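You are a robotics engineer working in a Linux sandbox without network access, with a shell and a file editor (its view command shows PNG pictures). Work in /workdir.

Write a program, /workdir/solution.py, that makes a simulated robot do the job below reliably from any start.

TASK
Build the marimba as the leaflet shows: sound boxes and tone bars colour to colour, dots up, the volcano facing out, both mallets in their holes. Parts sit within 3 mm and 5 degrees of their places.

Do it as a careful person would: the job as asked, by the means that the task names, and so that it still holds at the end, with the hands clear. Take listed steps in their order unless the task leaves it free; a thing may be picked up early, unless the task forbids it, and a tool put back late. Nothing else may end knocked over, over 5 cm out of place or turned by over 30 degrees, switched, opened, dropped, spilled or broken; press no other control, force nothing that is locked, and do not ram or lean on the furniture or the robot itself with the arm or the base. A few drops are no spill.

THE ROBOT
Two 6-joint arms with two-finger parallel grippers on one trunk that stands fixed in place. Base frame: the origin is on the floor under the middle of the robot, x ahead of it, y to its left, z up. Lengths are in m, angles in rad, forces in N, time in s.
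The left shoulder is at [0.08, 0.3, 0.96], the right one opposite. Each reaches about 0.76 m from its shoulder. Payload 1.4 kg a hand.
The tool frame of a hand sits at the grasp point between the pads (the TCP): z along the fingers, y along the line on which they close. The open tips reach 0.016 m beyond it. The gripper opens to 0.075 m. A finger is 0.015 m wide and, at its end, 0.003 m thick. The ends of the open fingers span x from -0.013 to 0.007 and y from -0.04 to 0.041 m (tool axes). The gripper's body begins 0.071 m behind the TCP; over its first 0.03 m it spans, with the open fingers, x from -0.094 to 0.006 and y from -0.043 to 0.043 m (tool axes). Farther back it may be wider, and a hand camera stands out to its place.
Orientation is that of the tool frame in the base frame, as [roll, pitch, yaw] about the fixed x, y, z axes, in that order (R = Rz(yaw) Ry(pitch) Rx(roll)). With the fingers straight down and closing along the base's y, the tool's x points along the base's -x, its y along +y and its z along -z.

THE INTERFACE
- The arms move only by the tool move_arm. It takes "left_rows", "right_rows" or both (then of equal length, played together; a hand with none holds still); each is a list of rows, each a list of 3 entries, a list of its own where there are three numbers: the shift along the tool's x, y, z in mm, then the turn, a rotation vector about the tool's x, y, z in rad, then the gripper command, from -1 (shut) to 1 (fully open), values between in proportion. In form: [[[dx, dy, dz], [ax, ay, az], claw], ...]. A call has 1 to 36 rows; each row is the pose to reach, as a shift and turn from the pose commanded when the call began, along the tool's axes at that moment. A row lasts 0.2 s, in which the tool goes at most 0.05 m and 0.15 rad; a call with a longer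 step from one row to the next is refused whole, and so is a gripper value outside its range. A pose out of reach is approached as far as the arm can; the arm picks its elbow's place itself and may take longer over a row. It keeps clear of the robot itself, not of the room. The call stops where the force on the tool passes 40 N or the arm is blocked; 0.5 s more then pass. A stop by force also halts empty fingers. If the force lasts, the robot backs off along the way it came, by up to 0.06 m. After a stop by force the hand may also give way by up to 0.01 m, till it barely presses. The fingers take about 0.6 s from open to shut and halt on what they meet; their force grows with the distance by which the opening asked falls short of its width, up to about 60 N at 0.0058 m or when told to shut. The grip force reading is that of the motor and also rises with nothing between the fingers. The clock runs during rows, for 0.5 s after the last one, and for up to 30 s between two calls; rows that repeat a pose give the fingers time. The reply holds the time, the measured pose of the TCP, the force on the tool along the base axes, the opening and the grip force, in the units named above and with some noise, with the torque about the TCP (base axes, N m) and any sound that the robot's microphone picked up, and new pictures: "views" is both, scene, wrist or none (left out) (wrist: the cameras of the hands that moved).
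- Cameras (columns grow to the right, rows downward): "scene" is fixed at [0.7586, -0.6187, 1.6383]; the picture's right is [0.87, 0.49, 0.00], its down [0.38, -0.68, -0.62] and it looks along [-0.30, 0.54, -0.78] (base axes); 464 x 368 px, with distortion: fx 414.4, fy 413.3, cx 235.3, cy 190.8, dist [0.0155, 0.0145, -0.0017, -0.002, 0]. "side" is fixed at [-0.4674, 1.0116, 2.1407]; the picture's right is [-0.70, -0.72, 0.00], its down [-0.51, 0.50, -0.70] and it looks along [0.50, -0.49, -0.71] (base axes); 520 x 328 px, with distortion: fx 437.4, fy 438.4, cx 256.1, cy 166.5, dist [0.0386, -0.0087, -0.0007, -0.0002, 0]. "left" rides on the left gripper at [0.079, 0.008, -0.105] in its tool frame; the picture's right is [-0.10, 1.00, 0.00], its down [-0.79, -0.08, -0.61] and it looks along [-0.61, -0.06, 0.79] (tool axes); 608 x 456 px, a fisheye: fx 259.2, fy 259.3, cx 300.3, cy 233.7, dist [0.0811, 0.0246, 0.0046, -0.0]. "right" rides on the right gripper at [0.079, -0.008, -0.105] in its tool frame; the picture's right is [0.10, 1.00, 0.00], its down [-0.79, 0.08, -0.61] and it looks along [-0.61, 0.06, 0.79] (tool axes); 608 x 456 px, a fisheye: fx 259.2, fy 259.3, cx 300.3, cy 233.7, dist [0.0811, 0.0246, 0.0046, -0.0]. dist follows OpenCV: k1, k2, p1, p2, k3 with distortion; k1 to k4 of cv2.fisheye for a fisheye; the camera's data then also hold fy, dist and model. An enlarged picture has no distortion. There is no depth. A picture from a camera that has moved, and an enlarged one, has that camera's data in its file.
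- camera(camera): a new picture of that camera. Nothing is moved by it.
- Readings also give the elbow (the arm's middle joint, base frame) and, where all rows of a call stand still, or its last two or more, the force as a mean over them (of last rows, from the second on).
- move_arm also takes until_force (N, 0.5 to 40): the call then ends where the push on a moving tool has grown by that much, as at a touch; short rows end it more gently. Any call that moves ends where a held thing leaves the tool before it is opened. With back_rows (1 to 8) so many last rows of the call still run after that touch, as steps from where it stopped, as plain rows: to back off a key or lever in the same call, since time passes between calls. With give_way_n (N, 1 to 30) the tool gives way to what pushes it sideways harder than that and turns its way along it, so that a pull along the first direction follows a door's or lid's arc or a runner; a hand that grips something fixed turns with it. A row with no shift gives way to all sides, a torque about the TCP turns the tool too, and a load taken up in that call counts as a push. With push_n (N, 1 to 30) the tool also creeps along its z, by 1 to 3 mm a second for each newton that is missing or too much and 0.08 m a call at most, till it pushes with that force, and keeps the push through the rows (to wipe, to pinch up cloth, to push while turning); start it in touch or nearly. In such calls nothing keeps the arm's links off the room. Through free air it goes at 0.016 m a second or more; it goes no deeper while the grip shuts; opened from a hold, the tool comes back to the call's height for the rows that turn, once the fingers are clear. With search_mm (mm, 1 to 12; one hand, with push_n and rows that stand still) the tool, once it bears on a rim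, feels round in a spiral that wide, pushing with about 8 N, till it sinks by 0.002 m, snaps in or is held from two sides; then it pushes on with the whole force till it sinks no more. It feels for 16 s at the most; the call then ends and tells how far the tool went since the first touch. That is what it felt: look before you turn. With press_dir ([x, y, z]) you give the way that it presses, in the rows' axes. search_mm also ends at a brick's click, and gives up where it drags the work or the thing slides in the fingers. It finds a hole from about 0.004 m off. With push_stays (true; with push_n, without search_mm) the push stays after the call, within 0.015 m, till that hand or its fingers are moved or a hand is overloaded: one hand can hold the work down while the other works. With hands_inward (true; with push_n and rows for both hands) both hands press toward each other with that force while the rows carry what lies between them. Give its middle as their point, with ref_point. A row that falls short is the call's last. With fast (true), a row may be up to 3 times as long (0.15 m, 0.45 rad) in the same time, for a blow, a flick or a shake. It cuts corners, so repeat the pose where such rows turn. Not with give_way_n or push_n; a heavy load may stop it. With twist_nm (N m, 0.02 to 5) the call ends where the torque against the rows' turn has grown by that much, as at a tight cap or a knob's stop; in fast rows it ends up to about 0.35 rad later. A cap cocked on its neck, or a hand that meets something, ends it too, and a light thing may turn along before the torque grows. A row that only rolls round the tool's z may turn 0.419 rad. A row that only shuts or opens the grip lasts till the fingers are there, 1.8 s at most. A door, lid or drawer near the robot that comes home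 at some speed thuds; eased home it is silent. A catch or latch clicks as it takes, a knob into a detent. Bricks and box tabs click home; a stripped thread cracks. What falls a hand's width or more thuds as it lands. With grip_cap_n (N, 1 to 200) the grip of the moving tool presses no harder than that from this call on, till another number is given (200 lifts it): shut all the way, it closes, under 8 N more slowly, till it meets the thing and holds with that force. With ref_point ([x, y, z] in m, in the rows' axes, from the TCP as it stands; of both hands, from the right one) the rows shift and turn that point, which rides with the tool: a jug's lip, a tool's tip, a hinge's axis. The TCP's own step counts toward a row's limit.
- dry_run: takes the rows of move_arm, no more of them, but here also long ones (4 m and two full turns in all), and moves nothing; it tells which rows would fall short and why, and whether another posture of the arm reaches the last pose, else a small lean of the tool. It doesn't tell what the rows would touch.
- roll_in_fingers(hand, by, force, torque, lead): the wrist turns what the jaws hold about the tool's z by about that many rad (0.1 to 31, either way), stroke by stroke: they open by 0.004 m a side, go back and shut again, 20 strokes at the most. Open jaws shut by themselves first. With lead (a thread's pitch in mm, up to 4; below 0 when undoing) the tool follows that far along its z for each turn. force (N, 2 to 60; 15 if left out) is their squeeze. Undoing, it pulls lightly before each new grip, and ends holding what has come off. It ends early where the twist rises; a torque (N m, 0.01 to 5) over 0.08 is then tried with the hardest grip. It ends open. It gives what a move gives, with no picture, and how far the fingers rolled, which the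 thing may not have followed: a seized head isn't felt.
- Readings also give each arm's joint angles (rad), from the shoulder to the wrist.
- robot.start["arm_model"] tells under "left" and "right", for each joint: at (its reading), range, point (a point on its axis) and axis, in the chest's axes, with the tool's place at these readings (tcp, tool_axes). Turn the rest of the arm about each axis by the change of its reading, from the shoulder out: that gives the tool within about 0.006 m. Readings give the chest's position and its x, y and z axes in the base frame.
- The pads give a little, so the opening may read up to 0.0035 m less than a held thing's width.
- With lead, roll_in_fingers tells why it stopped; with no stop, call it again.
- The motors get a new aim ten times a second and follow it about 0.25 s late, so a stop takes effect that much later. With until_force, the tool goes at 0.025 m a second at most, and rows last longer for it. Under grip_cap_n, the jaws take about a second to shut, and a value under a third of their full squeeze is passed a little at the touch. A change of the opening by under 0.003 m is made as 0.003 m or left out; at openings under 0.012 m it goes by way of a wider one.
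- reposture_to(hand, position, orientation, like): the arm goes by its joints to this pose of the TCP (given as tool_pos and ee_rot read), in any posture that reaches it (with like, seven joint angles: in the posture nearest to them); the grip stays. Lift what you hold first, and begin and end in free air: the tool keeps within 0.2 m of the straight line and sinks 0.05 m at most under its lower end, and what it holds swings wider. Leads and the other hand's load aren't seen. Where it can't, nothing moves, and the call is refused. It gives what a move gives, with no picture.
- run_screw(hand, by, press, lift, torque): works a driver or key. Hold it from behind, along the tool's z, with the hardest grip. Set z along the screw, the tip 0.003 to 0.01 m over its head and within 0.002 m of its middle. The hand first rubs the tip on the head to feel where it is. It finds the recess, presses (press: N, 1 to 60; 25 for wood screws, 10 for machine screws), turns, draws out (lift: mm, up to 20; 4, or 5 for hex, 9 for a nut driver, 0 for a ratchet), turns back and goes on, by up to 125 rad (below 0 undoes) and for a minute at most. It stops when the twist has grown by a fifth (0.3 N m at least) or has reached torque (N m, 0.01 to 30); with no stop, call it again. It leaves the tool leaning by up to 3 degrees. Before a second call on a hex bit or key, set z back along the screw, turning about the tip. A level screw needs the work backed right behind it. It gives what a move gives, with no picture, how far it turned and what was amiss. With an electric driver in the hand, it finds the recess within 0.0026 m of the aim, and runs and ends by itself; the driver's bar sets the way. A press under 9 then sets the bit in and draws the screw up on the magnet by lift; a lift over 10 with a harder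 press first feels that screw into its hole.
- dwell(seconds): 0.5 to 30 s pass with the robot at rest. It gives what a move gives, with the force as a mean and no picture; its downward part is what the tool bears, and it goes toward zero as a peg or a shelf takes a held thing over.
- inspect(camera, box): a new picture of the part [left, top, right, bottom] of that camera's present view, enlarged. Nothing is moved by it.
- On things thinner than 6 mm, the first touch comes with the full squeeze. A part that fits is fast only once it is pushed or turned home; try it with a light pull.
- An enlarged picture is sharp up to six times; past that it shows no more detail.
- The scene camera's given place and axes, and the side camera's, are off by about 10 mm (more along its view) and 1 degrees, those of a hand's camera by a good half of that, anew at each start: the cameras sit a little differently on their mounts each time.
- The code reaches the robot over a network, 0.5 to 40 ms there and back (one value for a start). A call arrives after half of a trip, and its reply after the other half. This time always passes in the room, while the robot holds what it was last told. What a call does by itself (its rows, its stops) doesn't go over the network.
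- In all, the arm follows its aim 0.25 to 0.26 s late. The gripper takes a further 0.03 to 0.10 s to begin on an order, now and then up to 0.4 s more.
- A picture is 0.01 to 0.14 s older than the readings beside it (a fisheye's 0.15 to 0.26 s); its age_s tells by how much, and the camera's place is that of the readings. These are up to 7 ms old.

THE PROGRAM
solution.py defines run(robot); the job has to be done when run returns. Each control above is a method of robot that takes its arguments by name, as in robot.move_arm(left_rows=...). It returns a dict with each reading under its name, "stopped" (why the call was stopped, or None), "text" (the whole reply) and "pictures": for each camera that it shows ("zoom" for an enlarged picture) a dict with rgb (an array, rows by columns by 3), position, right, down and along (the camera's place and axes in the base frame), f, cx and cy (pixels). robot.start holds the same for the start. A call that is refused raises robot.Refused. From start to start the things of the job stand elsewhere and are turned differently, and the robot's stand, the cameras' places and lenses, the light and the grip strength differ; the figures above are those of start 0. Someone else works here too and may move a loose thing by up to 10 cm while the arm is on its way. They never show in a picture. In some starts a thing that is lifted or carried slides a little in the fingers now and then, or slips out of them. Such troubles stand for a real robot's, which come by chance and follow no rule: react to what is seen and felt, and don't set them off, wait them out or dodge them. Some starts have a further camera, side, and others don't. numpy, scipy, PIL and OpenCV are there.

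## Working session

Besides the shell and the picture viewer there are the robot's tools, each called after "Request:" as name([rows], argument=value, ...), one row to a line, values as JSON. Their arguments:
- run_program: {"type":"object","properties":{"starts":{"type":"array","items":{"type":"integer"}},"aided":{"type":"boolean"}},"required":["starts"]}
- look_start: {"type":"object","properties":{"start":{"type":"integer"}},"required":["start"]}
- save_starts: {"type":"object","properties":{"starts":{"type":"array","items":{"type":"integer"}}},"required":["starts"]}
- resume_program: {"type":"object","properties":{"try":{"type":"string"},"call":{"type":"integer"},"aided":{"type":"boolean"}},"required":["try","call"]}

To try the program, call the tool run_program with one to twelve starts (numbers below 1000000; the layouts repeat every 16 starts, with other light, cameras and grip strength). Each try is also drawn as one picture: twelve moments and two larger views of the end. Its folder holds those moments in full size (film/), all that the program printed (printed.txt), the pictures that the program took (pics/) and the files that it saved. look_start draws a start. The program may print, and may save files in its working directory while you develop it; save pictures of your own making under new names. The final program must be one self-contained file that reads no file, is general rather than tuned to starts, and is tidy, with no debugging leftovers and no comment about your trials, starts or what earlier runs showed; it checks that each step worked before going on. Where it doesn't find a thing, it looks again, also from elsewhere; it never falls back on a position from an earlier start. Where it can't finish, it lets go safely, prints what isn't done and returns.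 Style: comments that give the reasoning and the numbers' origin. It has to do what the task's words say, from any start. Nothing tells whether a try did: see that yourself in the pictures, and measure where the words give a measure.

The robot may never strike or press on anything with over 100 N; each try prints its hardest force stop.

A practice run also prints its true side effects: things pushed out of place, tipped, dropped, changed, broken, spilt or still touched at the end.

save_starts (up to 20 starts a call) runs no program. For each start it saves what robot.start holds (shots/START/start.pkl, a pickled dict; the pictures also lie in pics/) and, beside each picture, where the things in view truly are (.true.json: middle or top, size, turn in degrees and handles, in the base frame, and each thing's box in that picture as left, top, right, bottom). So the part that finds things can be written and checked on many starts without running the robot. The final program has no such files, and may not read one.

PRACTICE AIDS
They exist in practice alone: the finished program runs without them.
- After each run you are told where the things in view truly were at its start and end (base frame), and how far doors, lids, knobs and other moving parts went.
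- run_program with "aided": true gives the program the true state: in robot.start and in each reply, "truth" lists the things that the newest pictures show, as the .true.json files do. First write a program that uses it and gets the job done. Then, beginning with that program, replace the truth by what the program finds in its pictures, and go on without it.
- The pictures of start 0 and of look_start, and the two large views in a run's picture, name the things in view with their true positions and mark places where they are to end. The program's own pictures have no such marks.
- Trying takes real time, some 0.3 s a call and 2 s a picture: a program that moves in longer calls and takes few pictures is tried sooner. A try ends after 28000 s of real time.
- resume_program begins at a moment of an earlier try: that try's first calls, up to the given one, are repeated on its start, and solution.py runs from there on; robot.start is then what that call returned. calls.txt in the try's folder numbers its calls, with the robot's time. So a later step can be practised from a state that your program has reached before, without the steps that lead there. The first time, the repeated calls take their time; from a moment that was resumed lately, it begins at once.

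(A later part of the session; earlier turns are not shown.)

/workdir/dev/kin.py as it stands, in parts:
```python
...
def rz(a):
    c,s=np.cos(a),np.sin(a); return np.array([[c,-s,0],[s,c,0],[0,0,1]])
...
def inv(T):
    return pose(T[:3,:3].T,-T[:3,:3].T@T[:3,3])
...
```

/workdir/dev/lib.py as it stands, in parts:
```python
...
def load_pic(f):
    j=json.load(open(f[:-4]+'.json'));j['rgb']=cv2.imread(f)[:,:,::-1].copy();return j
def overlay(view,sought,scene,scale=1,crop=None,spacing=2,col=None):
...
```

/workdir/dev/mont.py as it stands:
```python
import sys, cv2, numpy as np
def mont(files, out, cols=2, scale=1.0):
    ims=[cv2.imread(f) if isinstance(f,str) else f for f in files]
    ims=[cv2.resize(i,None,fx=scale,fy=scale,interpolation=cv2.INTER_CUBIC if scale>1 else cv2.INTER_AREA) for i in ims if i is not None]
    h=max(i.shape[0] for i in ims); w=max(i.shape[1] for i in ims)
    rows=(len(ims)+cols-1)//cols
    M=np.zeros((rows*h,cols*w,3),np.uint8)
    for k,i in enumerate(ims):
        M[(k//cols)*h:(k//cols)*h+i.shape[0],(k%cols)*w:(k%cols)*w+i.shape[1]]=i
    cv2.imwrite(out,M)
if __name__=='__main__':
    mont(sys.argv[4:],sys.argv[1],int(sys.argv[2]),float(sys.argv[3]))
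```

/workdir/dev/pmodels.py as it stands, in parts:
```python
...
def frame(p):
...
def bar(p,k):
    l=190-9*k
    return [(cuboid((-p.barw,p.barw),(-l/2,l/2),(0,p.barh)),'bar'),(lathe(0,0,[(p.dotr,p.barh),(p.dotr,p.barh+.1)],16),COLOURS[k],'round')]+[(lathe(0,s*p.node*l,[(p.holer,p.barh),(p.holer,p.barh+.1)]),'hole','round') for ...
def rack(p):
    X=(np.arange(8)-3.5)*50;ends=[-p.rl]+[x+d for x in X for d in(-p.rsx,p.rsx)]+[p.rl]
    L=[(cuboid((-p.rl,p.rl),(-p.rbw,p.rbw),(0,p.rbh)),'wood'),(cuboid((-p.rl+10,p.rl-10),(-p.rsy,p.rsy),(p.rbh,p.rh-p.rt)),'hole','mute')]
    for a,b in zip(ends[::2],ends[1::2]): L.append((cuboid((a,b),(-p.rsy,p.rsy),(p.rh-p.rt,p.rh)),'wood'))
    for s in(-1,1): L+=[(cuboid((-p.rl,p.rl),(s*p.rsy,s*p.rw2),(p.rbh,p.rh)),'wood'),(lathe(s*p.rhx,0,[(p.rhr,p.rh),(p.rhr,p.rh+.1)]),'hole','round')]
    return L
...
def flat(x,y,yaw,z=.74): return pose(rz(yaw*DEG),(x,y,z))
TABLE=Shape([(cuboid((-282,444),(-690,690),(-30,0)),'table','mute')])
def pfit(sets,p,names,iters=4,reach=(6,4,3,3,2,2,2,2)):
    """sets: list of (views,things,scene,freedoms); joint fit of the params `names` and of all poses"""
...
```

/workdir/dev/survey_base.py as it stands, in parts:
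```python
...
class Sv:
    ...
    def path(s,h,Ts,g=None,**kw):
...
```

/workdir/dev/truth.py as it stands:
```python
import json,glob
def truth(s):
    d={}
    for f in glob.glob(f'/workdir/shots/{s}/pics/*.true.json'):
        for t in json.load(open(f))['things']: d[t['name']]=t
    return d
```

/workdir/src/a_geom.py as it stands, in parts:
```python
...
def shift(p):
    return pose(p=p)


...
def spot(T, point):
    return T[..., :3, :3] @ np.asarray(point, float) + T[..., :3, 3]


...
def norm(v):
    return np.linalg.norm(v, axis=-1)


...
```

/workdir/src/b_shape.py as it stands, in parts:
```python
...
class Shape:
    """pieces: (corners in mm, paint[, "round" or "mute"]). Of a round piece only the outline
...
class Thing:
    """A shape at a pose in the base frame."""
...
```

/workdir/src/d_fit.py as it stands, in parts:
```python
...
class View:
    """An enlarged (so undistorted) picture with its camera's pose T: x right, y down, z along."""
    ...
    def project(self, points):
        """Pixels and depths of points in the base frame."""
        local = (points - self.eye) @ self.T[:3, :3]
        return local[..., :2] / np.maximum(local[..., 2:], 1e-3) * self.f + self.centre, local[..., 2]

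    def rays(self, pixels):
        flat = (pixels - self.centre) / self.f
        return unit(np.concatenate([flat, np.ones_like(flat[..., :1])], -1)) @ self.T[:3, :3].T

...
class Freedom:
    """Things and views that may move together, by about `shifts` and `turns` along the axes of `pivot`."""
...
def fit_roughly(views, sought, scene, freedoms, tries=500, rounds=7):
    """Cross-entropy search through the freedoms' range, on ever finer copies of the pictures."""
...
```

View /workdir/v/m13_1.png

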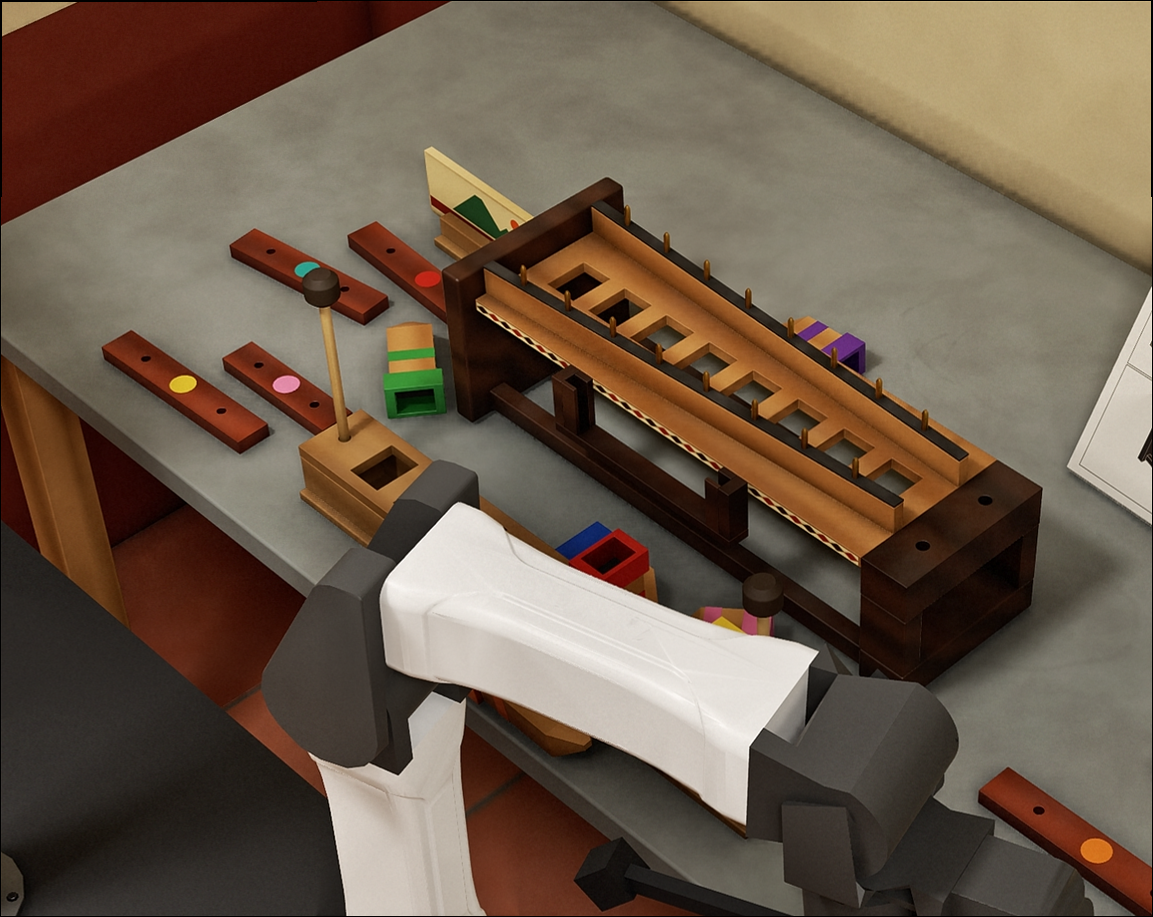

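View /workdir/v/m9_0.png

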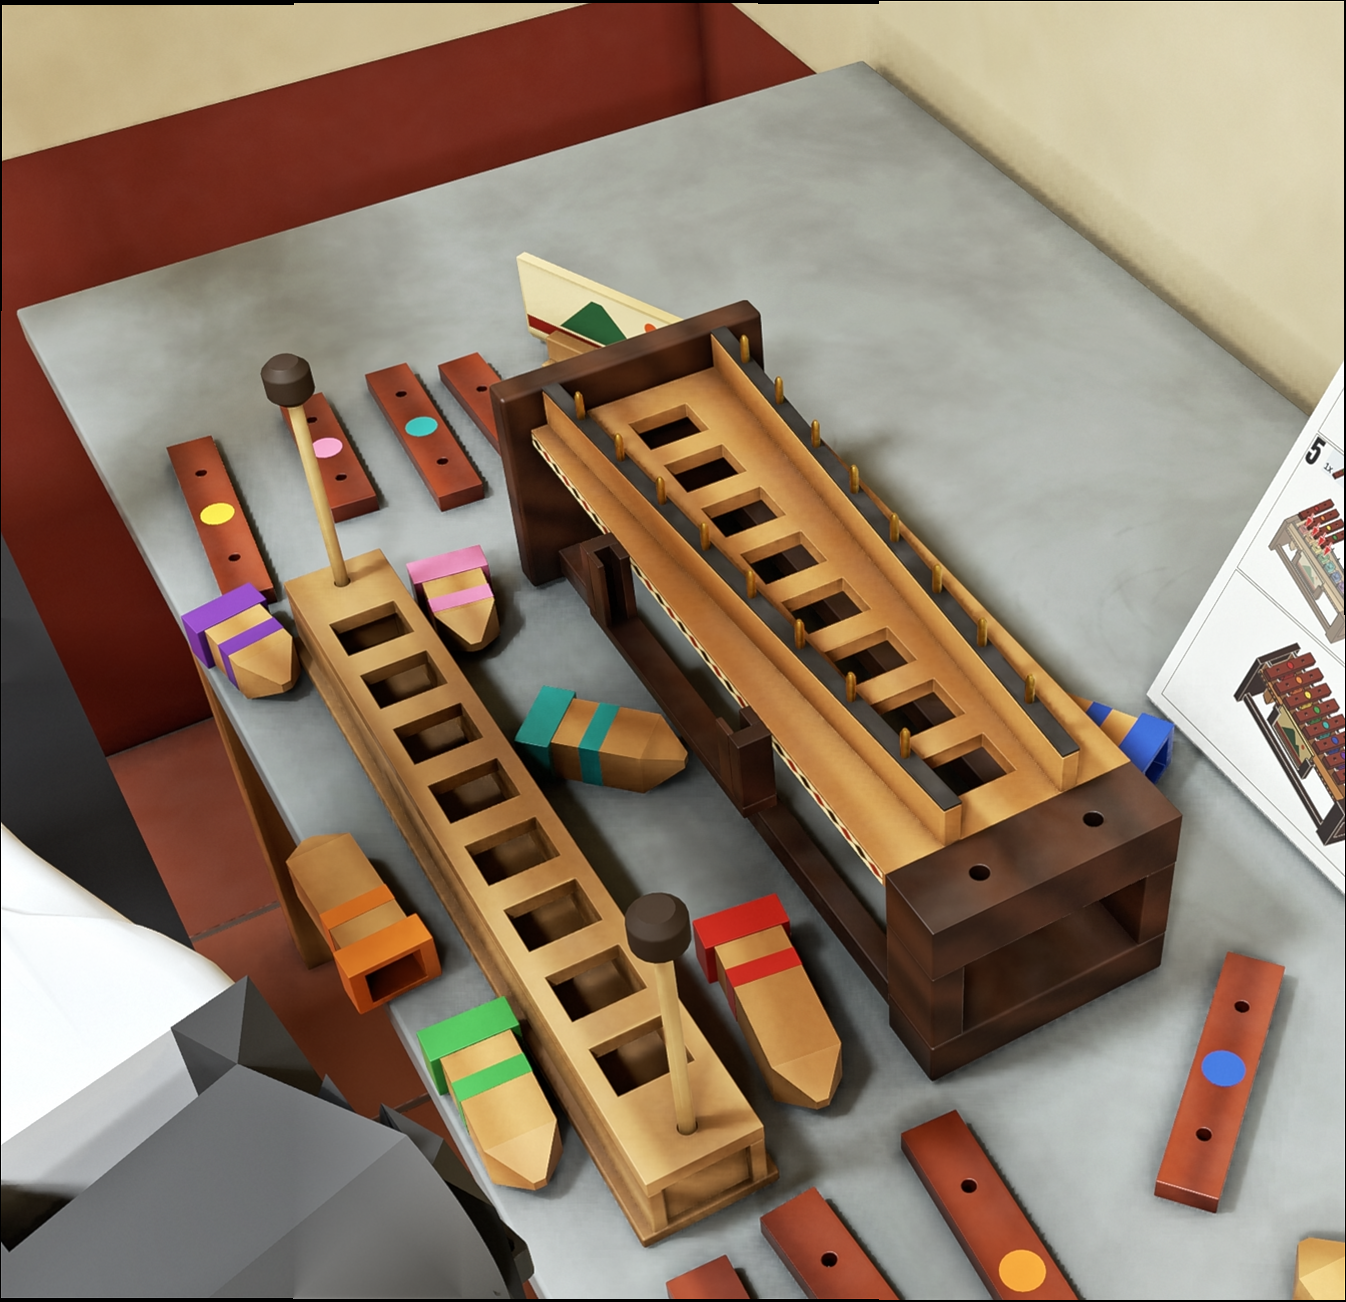

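```bash
cd /workdir && python - <<'E'
import sys;sys.path.insert(0,'dev')
from lib import *
a=cv2.imread('v/m13_1.png')[340:570,520:790];b=cv2.imread('v/m9_0.png')[510:840,540:820]
cv2.imwrite('v/a.png',np.hstack([cv2.resize(a,(1080,920),interpolation=cv2.INTER_CUBIC),cv2.resize(b,(int(280*920/330),920),interpolation=cv2.INTER_CUBIC)]).astype(float).__pow__(.7).__mul__(255**.3).astype(np.uint8))
E
cat shots/0/pics/000_scene.true.json | head -c 1500; ls runs/006_start9/pics | head -100 | tr '\n' ' '
```

```text
{"time_s": 0.0, "things": [{"name": "marimba frame", "centre": [0.568, 0.109, 0.82], "size": [0.462, 0.174, 0.161], "yaw": -90.0, "tilt": 0, "foot_top_z": [0.74, 0.901], "box": [230, 84, 362, 258]}, {"name": "red sound box", "centre": [0.442, 0.026, 0.754], "size": [0.03, 0.046, 0.12], "yaw": -82.0, "tilt": 89, "foot_top_z": [0.739, 0.77], "box": [229, 165, 249, 203]}, {"name": "red dotted tone bar", "centre": [0.632, 0.498, 0.746], "size": [0.03, 0.19, 0.013], "yaw": -11.0, "tilt": 0, "foot_top_z": [0.74, 0.753], "box": [357, 88, 378, 113]}, {"name": "orange sound box", "centre": [0.445, 0.205, 0.758], "size": [0.03, 0.046, 0.113], "yaw": -176.0, "tilt": 89, "foot_top_z": [0.738, 0.778], "box": [258, 121, 279, 155]}, {"name": "orange dotted tone bar", "centre": [0.48, -0.294, 0.746], "size": [0.03, 0.181, 0.013], "yaw": 5.0, "tilt": 0, "foot_top_z": [0.74, 0.753], "box": [159, 252, 210, 328]}, {"name": "yellow sound box", "centre": [0.441, -0.065, 0.77], "size": [0.03, 0.046, 0.106], "yaw": -86.0, "tilt": 62, "foot_top_z": [0.729, 0.811], "box": [206, 179, 241, 220]}, {"name": "yellow dotted tone bar", "centre": [0.329, 0.492, 0.746], "size": [0.03, 0.172, 0.013], "yaw": -3.0, "tilt": 0, "foot_top_z": [0.74, 0.753], "box": [257, 62, 287, 90]}, {"name": "green sound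 box", "centre": [0.375, 0.285, 0.797], "size": [0.03, 0.046, 0.099], "yaw": -90.0, "tilt": 0, "foot_top_z": [0.748, 0.847], "box": [250, 87, 269, 118]}, {"name": "green dotted tone bar", "centre": [0.425, -0.272, 000_left.json 000_left.png 000_right.json 000_right.png 000_scene.json 000_scene.png 000_side.json 000_side.png 008_left.json 008_left.png 009_zoom.json 009_zoom.png 013_left.json 013_left.png 014_zoom.json 014_zoom.png 018_left.json 018_left.png 019_zoom.json 019_zoom.png 022_left.json 022_left.png 023_zoom.json 023_zoom.png 027_left.json 027_left.png 030_left.json 030_left.png 033_left.json 033_left.png 035_left.json 035_left.png 038_left.json 038_left.png 042_left.json 042_left.png 047_left.json 047_left.png 051_left.json 051_left.png 055_left.json 055_left.png 058_left.json 058_left.png 060_left.json 060_left.png 063_left.json 063_left.png 065_left.json 065_left.png 068_left.json 068_left.png 070_left.json 070_left.png 074_left.json 074_left.png 078_left.json 078_left.png 080_left.json 080_left.png 084_left.json 084_left.png 085_zoom.json 085_zoom.png 087_left.json 087_left.png 088_zoom.json 088_zoom.png 090_left.json 090_left.png 091_zoom.json 091_zoom.png 093_left.json 093_left.png 094_zoom.json 094_zoom.png 096_left.json 096_left.png 097_zoom.json 097_zoom.png 100_left.json 100_left.png 101_zoom.json 101_zoom.png 103_right.json 103_right.png 104_zoom.json 104_zoom.png 107_right.json 107_right.png 108_zoom.json 108_zoom.png 111_right.json 111_right.png 112_zoom.json 112_zoom.png 116_right.json 116_right.png 117_zoom.json 117_zoom.png 
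```

View /workdir/v/a.png

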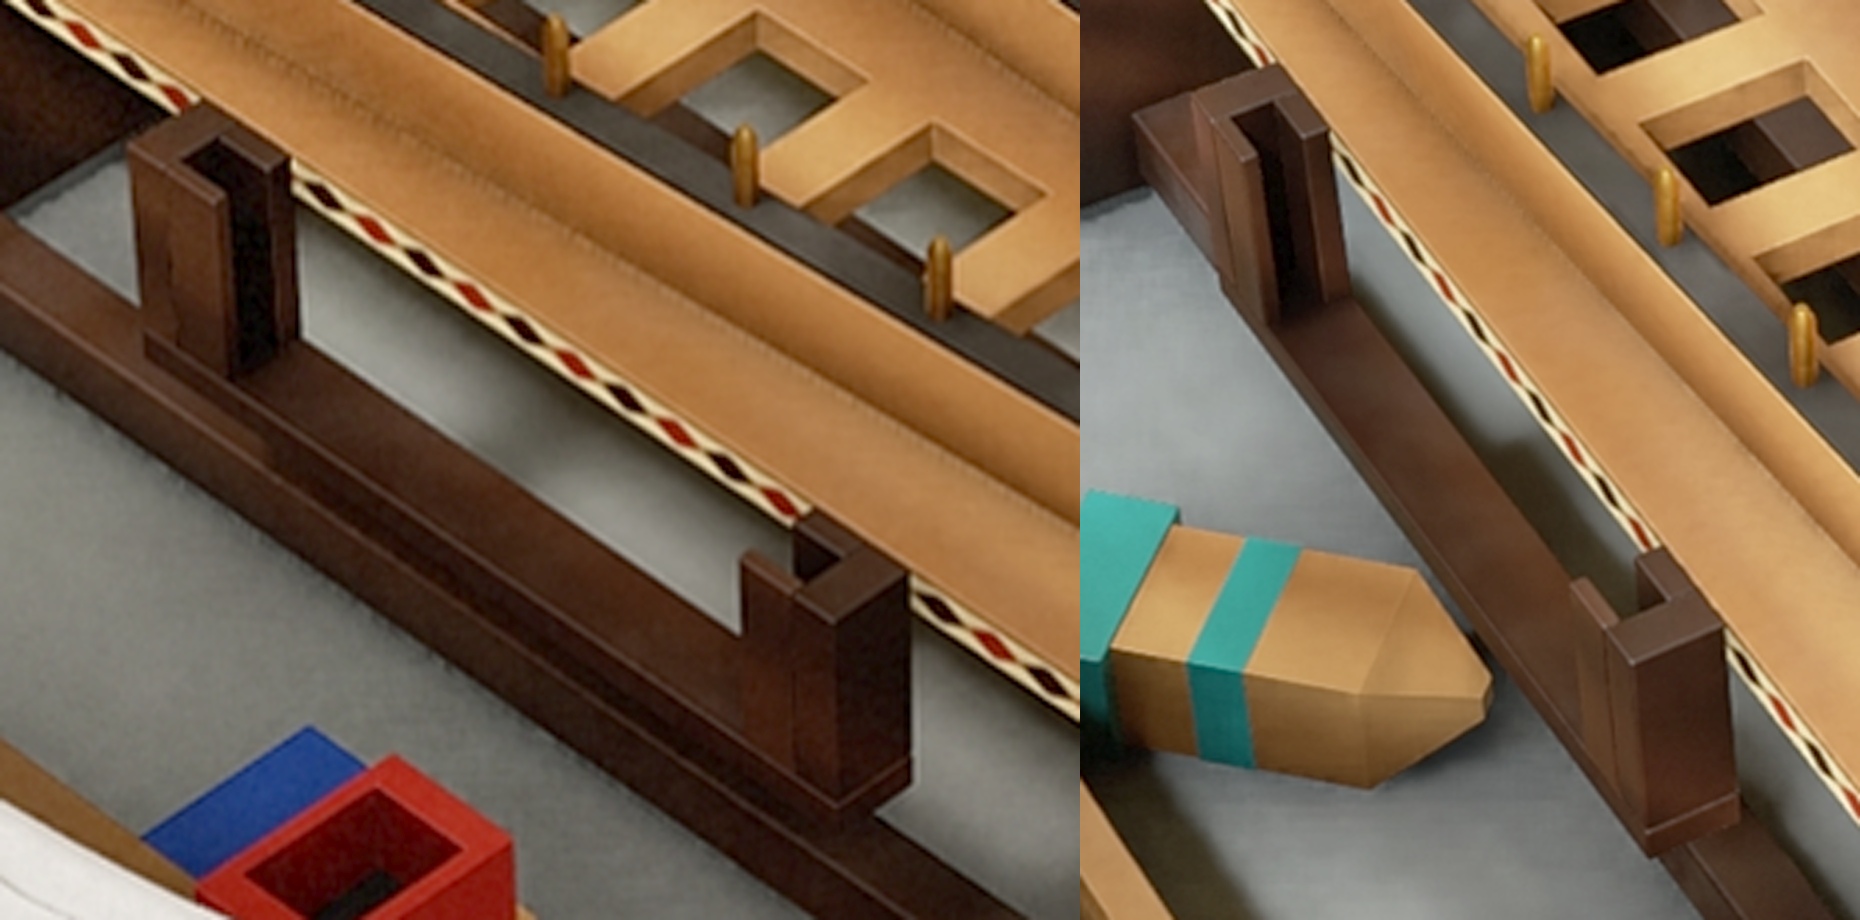

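```bash
cd /workdir && cat > dev/m1.py <<'E'
from pmodels import *
def setup(p,starts=(9,13,5,8)):
  S={}
  for s in starts:
    t=truth(s);c=t['marimba frame']['centre'];yaw=t['marimba frame']['yaw']
    F=Thing('frame',Shape(frame(p)),flat(c[0],c[1],yaw)@shift((-.011,.002,0)))
    R=Thing('rack',Shape(rack(p)),flat({9:.325,13:.425,5:.275,8:.275}[s],{9:-.04,13:.01,5:.06,8:.06}[s],-90))
    things=[F,R]
    for k,cn in enumerate(COLOURS[:7]):
        b=t[cn+' dotted tone bar'];things.append(Thing(cn+' bar',Shape(bar(p,k)),flat(*b['centre'][:2],b['yaw'])))
    scene=things+[Thing('table',TABLE,flat(R.T[0,3]+.193,R.T[1,3],0))]
    views=[View(load_pic(f'v/m{s}_{k}.png')) for k in(0,1)];fr=[]
    for v in views:
        f=Freedom([v],v.T,.012,.018);t0=time.time();fit_roughly([v],things,scene,[f]);fit([v],things,scene,[f]);fr.append(f);v.slopes={}
    for x in things: fr.append(Freedom([x],x.T,(.0007,.0007,0),(0,0,.008)) if 'bar' in x.name else Freedom([x],x.T,(.003,.003,0),(0,0,.01)))
    S[s]=(views,things,scene,fr)
  return S
def tri(*obs):
    A=np.zeros((3,3));b=np.zeros(3)
    for v,F,uv in obs:
        Ti=inv(F.T);o=spot(Ti,v.eye);d=Ti[:3,:3]@v.rays(np.array(uv,float));M=np.eye(3)-np.outer(d,d);A+=M;b+=M@o
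    P=np.linalg.solve(A,b)
    return P*1000,[round(float(norm(v.project(spot(F.T,P))[0]-uv)),1) for v,F,uv in obs]
E
python - <<'E'
import sys;sys.path.insert(0,'dev')
from m1 import *
S=setup(P(p0),(9,13))
A=(S[13][0][1],S[13][1][0]);B=(S[9][0][0],S[9][1][0])
def t(n,a,b): print(n,*tri((*A,(np.array(a)+.5)/4-.5+[520,340]),(*B,(np.array(b)-[1080,0]+.5)/2.788-.5+[540,510])))
t('R top outer near',(836,621),(1634,661));t('R top outer far',(905,573),(1724,621));t('R inner near',(742,557),(1572,586));t('slot near',(805,585),(1616,621));t('slot far',(845,558),(1670,600))
t('foot',(836,808),(1648,838));t('foot far',(911,757),(1736,795));t('L top outer near',(129,146),(1192,94));t('L inner near',(219,200),(1241,165));t('L inner far',(290,157),(1329,126));t('L foot near',(232,378),(1270,320));t('L foot far',(301,340),(1350,293))
t('L slot near',(180,160),(1230,120));t('L slot far',(218,138),(1272,102));t('sill bottom',(836,830),(1648,858))
E
```

```text
R top outer near [ 91.96 -89.07 118.22] [0.1, 0.2]
R top outer far [ 89.36 -69.69 115.53] [0.4, 0.6]
R inner near [ 69.27 -89.55 118.53] [0.5, 0.7]
slot near [ 83.1  -87.83 120.1 ] [0.0, 0.0]
slot far [ 81.03 -76.04 117.48] [0.0, 0.0]
foot [ 91.81 -89.48  73.01] [0.5, 0.8]
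foot far [ 91.94 -71.12  73.71] [0.0, 0.1]
L top outer near [-91.67 -89.13 117.62] [0.1, 0.1]
L inner near [-64.87 -90.89 120.69] [1.0, 1.4]
L inner far [-68.34 -70.71 117.88] [0.2, 0.3]
L foot near [-67.28 -88.9   76.5 ] [0.3, 0.4]
L foot far [-68.18 -71.05  74.39] [0.5, 0.7]
L slot near [-81.33 -85.82 117.67] [0.7, 1.0]
L slot far [-80.9  -76.91 118.22] [0.3, 0.4]
sill bottom [ 92.33 -90.08  68.42] [0.5, 0.7]
```

```bash
cd /workdir && python - <<'E'
import sys;sys.path.insert(0,'dev')
from m1 import *
p=P(p0);p.update(gx0=69,gx1=81,gx2=91,gy0=-89,gy1=-85,gy2=-76,gy3=-70,gz0=68,gz1=74,gz2=118,deckw=70)
S=setup(p)
names='deck deckt deckw sx sy rail felt rw pin pinr w0 w1 ww wh b0 b1 bw bh b2 b3 bp hx hy hr s0 s1 sz0 sz1 gx0 gx1 gx2 gy0 gy1 gy2 gy3 gz0 gz1 gz2 gc holer dotr barw barh rl rw2 rh rbw rbh rsx rsy rhx rhr rt'.split()
pfit(list(S.values()),p,names,iters=6)
pickle.dump(dict(p),open('v/p.pkl','wb'))
v,t,sc,_=S[9];cv2.imwrite('v/a.png',overlay(v[0],t,sc,1.6,crop=t[:2]))
for s in S: print(s,[ (f.moved) for f in S[s][3][2:4]], (inv(S[s][1][0].T)@S[s][1][1].T)[:3,3]*1000)
E
```

```text
deck=116.5 deckt=9.2 deckw=70.2 sx=14.7 sy=18.7 rail=141.9 felt=0.0 rw=5.3 pin=159.7(±0.2) pinr=2.2 w0=-218.8 w1=-201.1 ww=84.4 wh=142.0 b0=200.1 b1=241.5 bw=69.7 bh=116.6 b2=82.5(±0.2) b3=27.2(±0.4) bp=52.2(±0.2) hx=222.1(±0.2) hy=32.1(±0.2) hr=4.8 s0=50.2(±0.2) s1=65.9 sz0=7.9(±0.3) sz1=24.0(±0.2) gx0=68.3(±0.2) gx1=81.7(±0.4) gx2=91.8(±0.2) gy0=-89.4 gy1=-86.0(±0.2) gy2=-76.6(±0.2) gy3=-70.1 gz0=65.3(±0.3) gz1=72.4(±0.3) gz2=116.5(±0.2) gc=-0.0(±0.2) holer=3.5 dotr=10.7 barw=15.0 barh=11.7 rl=239.8 rw2=29.9 rh=48.6 rbw=35.8 rbh=5.7 rsx=15.8 rsy=19.9 rhx=222.1 rhr=4.9 rt=9.8(±0.2)
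9 [array([ 0.09,  0.  ,  0.  ,  0.  ,  0.  , -0.02]), array([ 0.02, -0.04,  0.  ,  0.  ,  0.  , -0.02])] [   9.85 -195.13    0.  ]
13 [array([ 0.24,  0.05,  0.  ,  0.  ,  0.  , -0.  ]), array([ 0.14, -0.08,  0.  ,  0.  ,  0.  , -0.04])] [   9.71 -195.38    0.  ]
5 [array([0.04, 0.21, 0.  , 0.  , 0.  , 0.36]), array([0.07, 0.08, 0.  , 0.  , 0.  , 0.06])] [  27.99 -214.2     0.  ]
8 [array([-0.07,  0.06,  0.  ,  0.  ,  0.  , -0.07]), array([-0.11, -0.02,  0.  ,  0.  ,  0.  , -0.09])] [  10.01 -195.21    0.  ]
```

View /workdir/v/a.png

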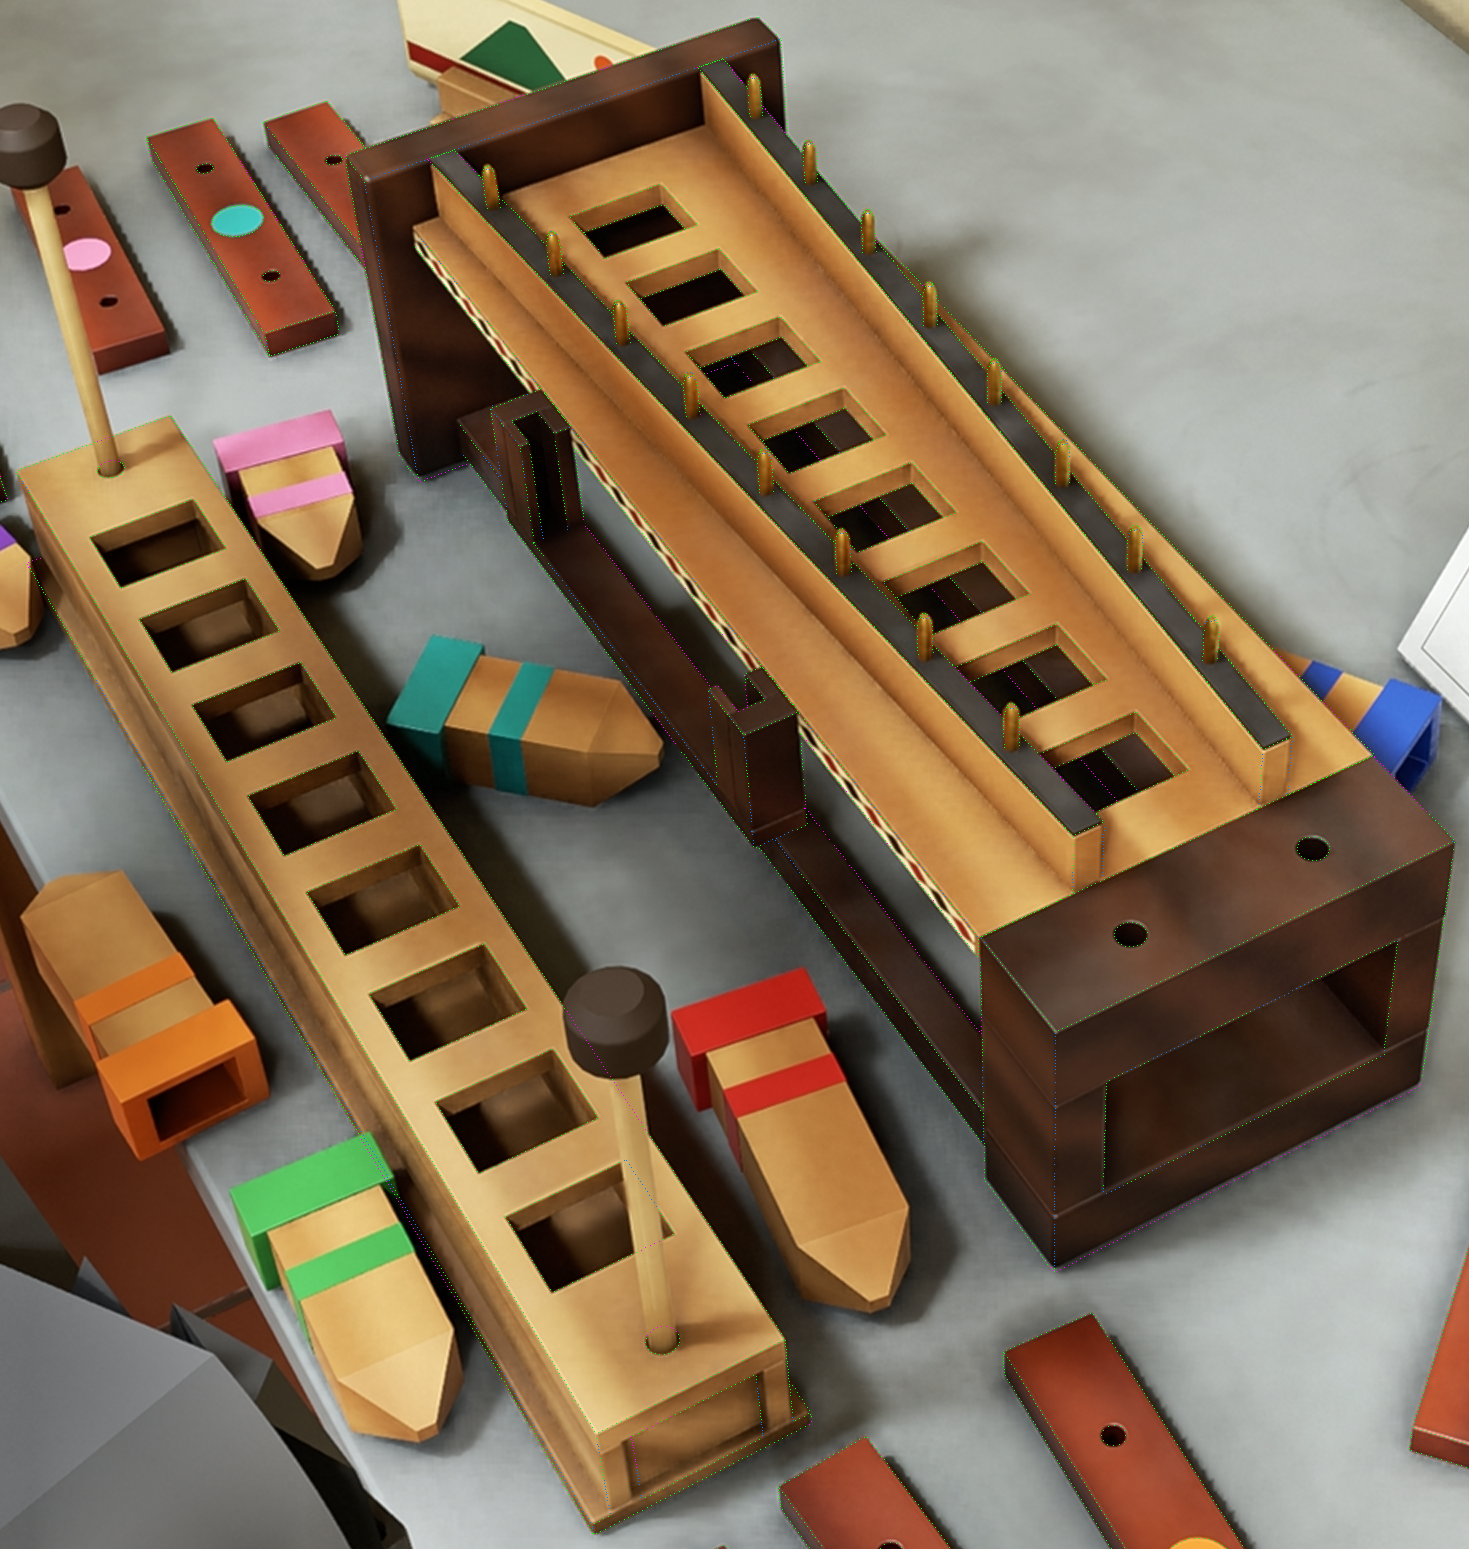

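```bash
cd /workdir && cat > dev/top.py <<'E'
from pmodels import *
ims=[]
for s in range(16):
    t=truth(s);im=np.full((330,520,3),255,np.uint8);k=400
    U=lambda P:np.int32(np.c_[260-P[:,1]*k,330-(P[:,0]-.06)*k])
    for y in(.3,-.3):
        for r in(.55,.68): cv2.circle(im,tuple(int(a) for a in U(np.array([[.06,y]]))[0]),int(r*k),(200,200,200),1)
    for n,b in t.items():
        c=np.array(b['centre']);sz=np.array(b['size']);R=rz(b['yaw']*DEG);col=PAINTS.get(n.split()[0],(60,40,30))[::-1]
        if 'box' in n and b['tilt']>20:
            w=np.array(b['foot_top_z']);cv2.circle(im,tuple(int(a) for a in U(c[None])[0]),int(sz[2]/2*k*.6),col,-1);cv2.putText(im,f"{b['tilt']}",tuple(int(a) for a in U(c[None])[0]+[-8,4]),0,.35,(0,0,0),1)
        else:
            cv2.polylines(im,[U(c+np.array([[-1,-1,0],[-1,1,0],[1,1,0],[1,-1,0]])*sz/2@R.T)],True,col,2)
    cv2.putText(im,str(s),(5,25),0,.8,(0,0,0),2);cv2.rectangle(im,(0,0),(519,329),(0,0,0),1);ims.append(im)
cv2.imwrite('v/a.png',np.vstack([np.hstack(ims[i:i+4]) for i in range(0,16,4)]))
E
python dev/top.py; python dev/mont.py v/b.png 4 1 $(for s in $(seq 0 15); do echo shots/$s/pics/000_scene.png; done)
```

```text
(no output)
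```

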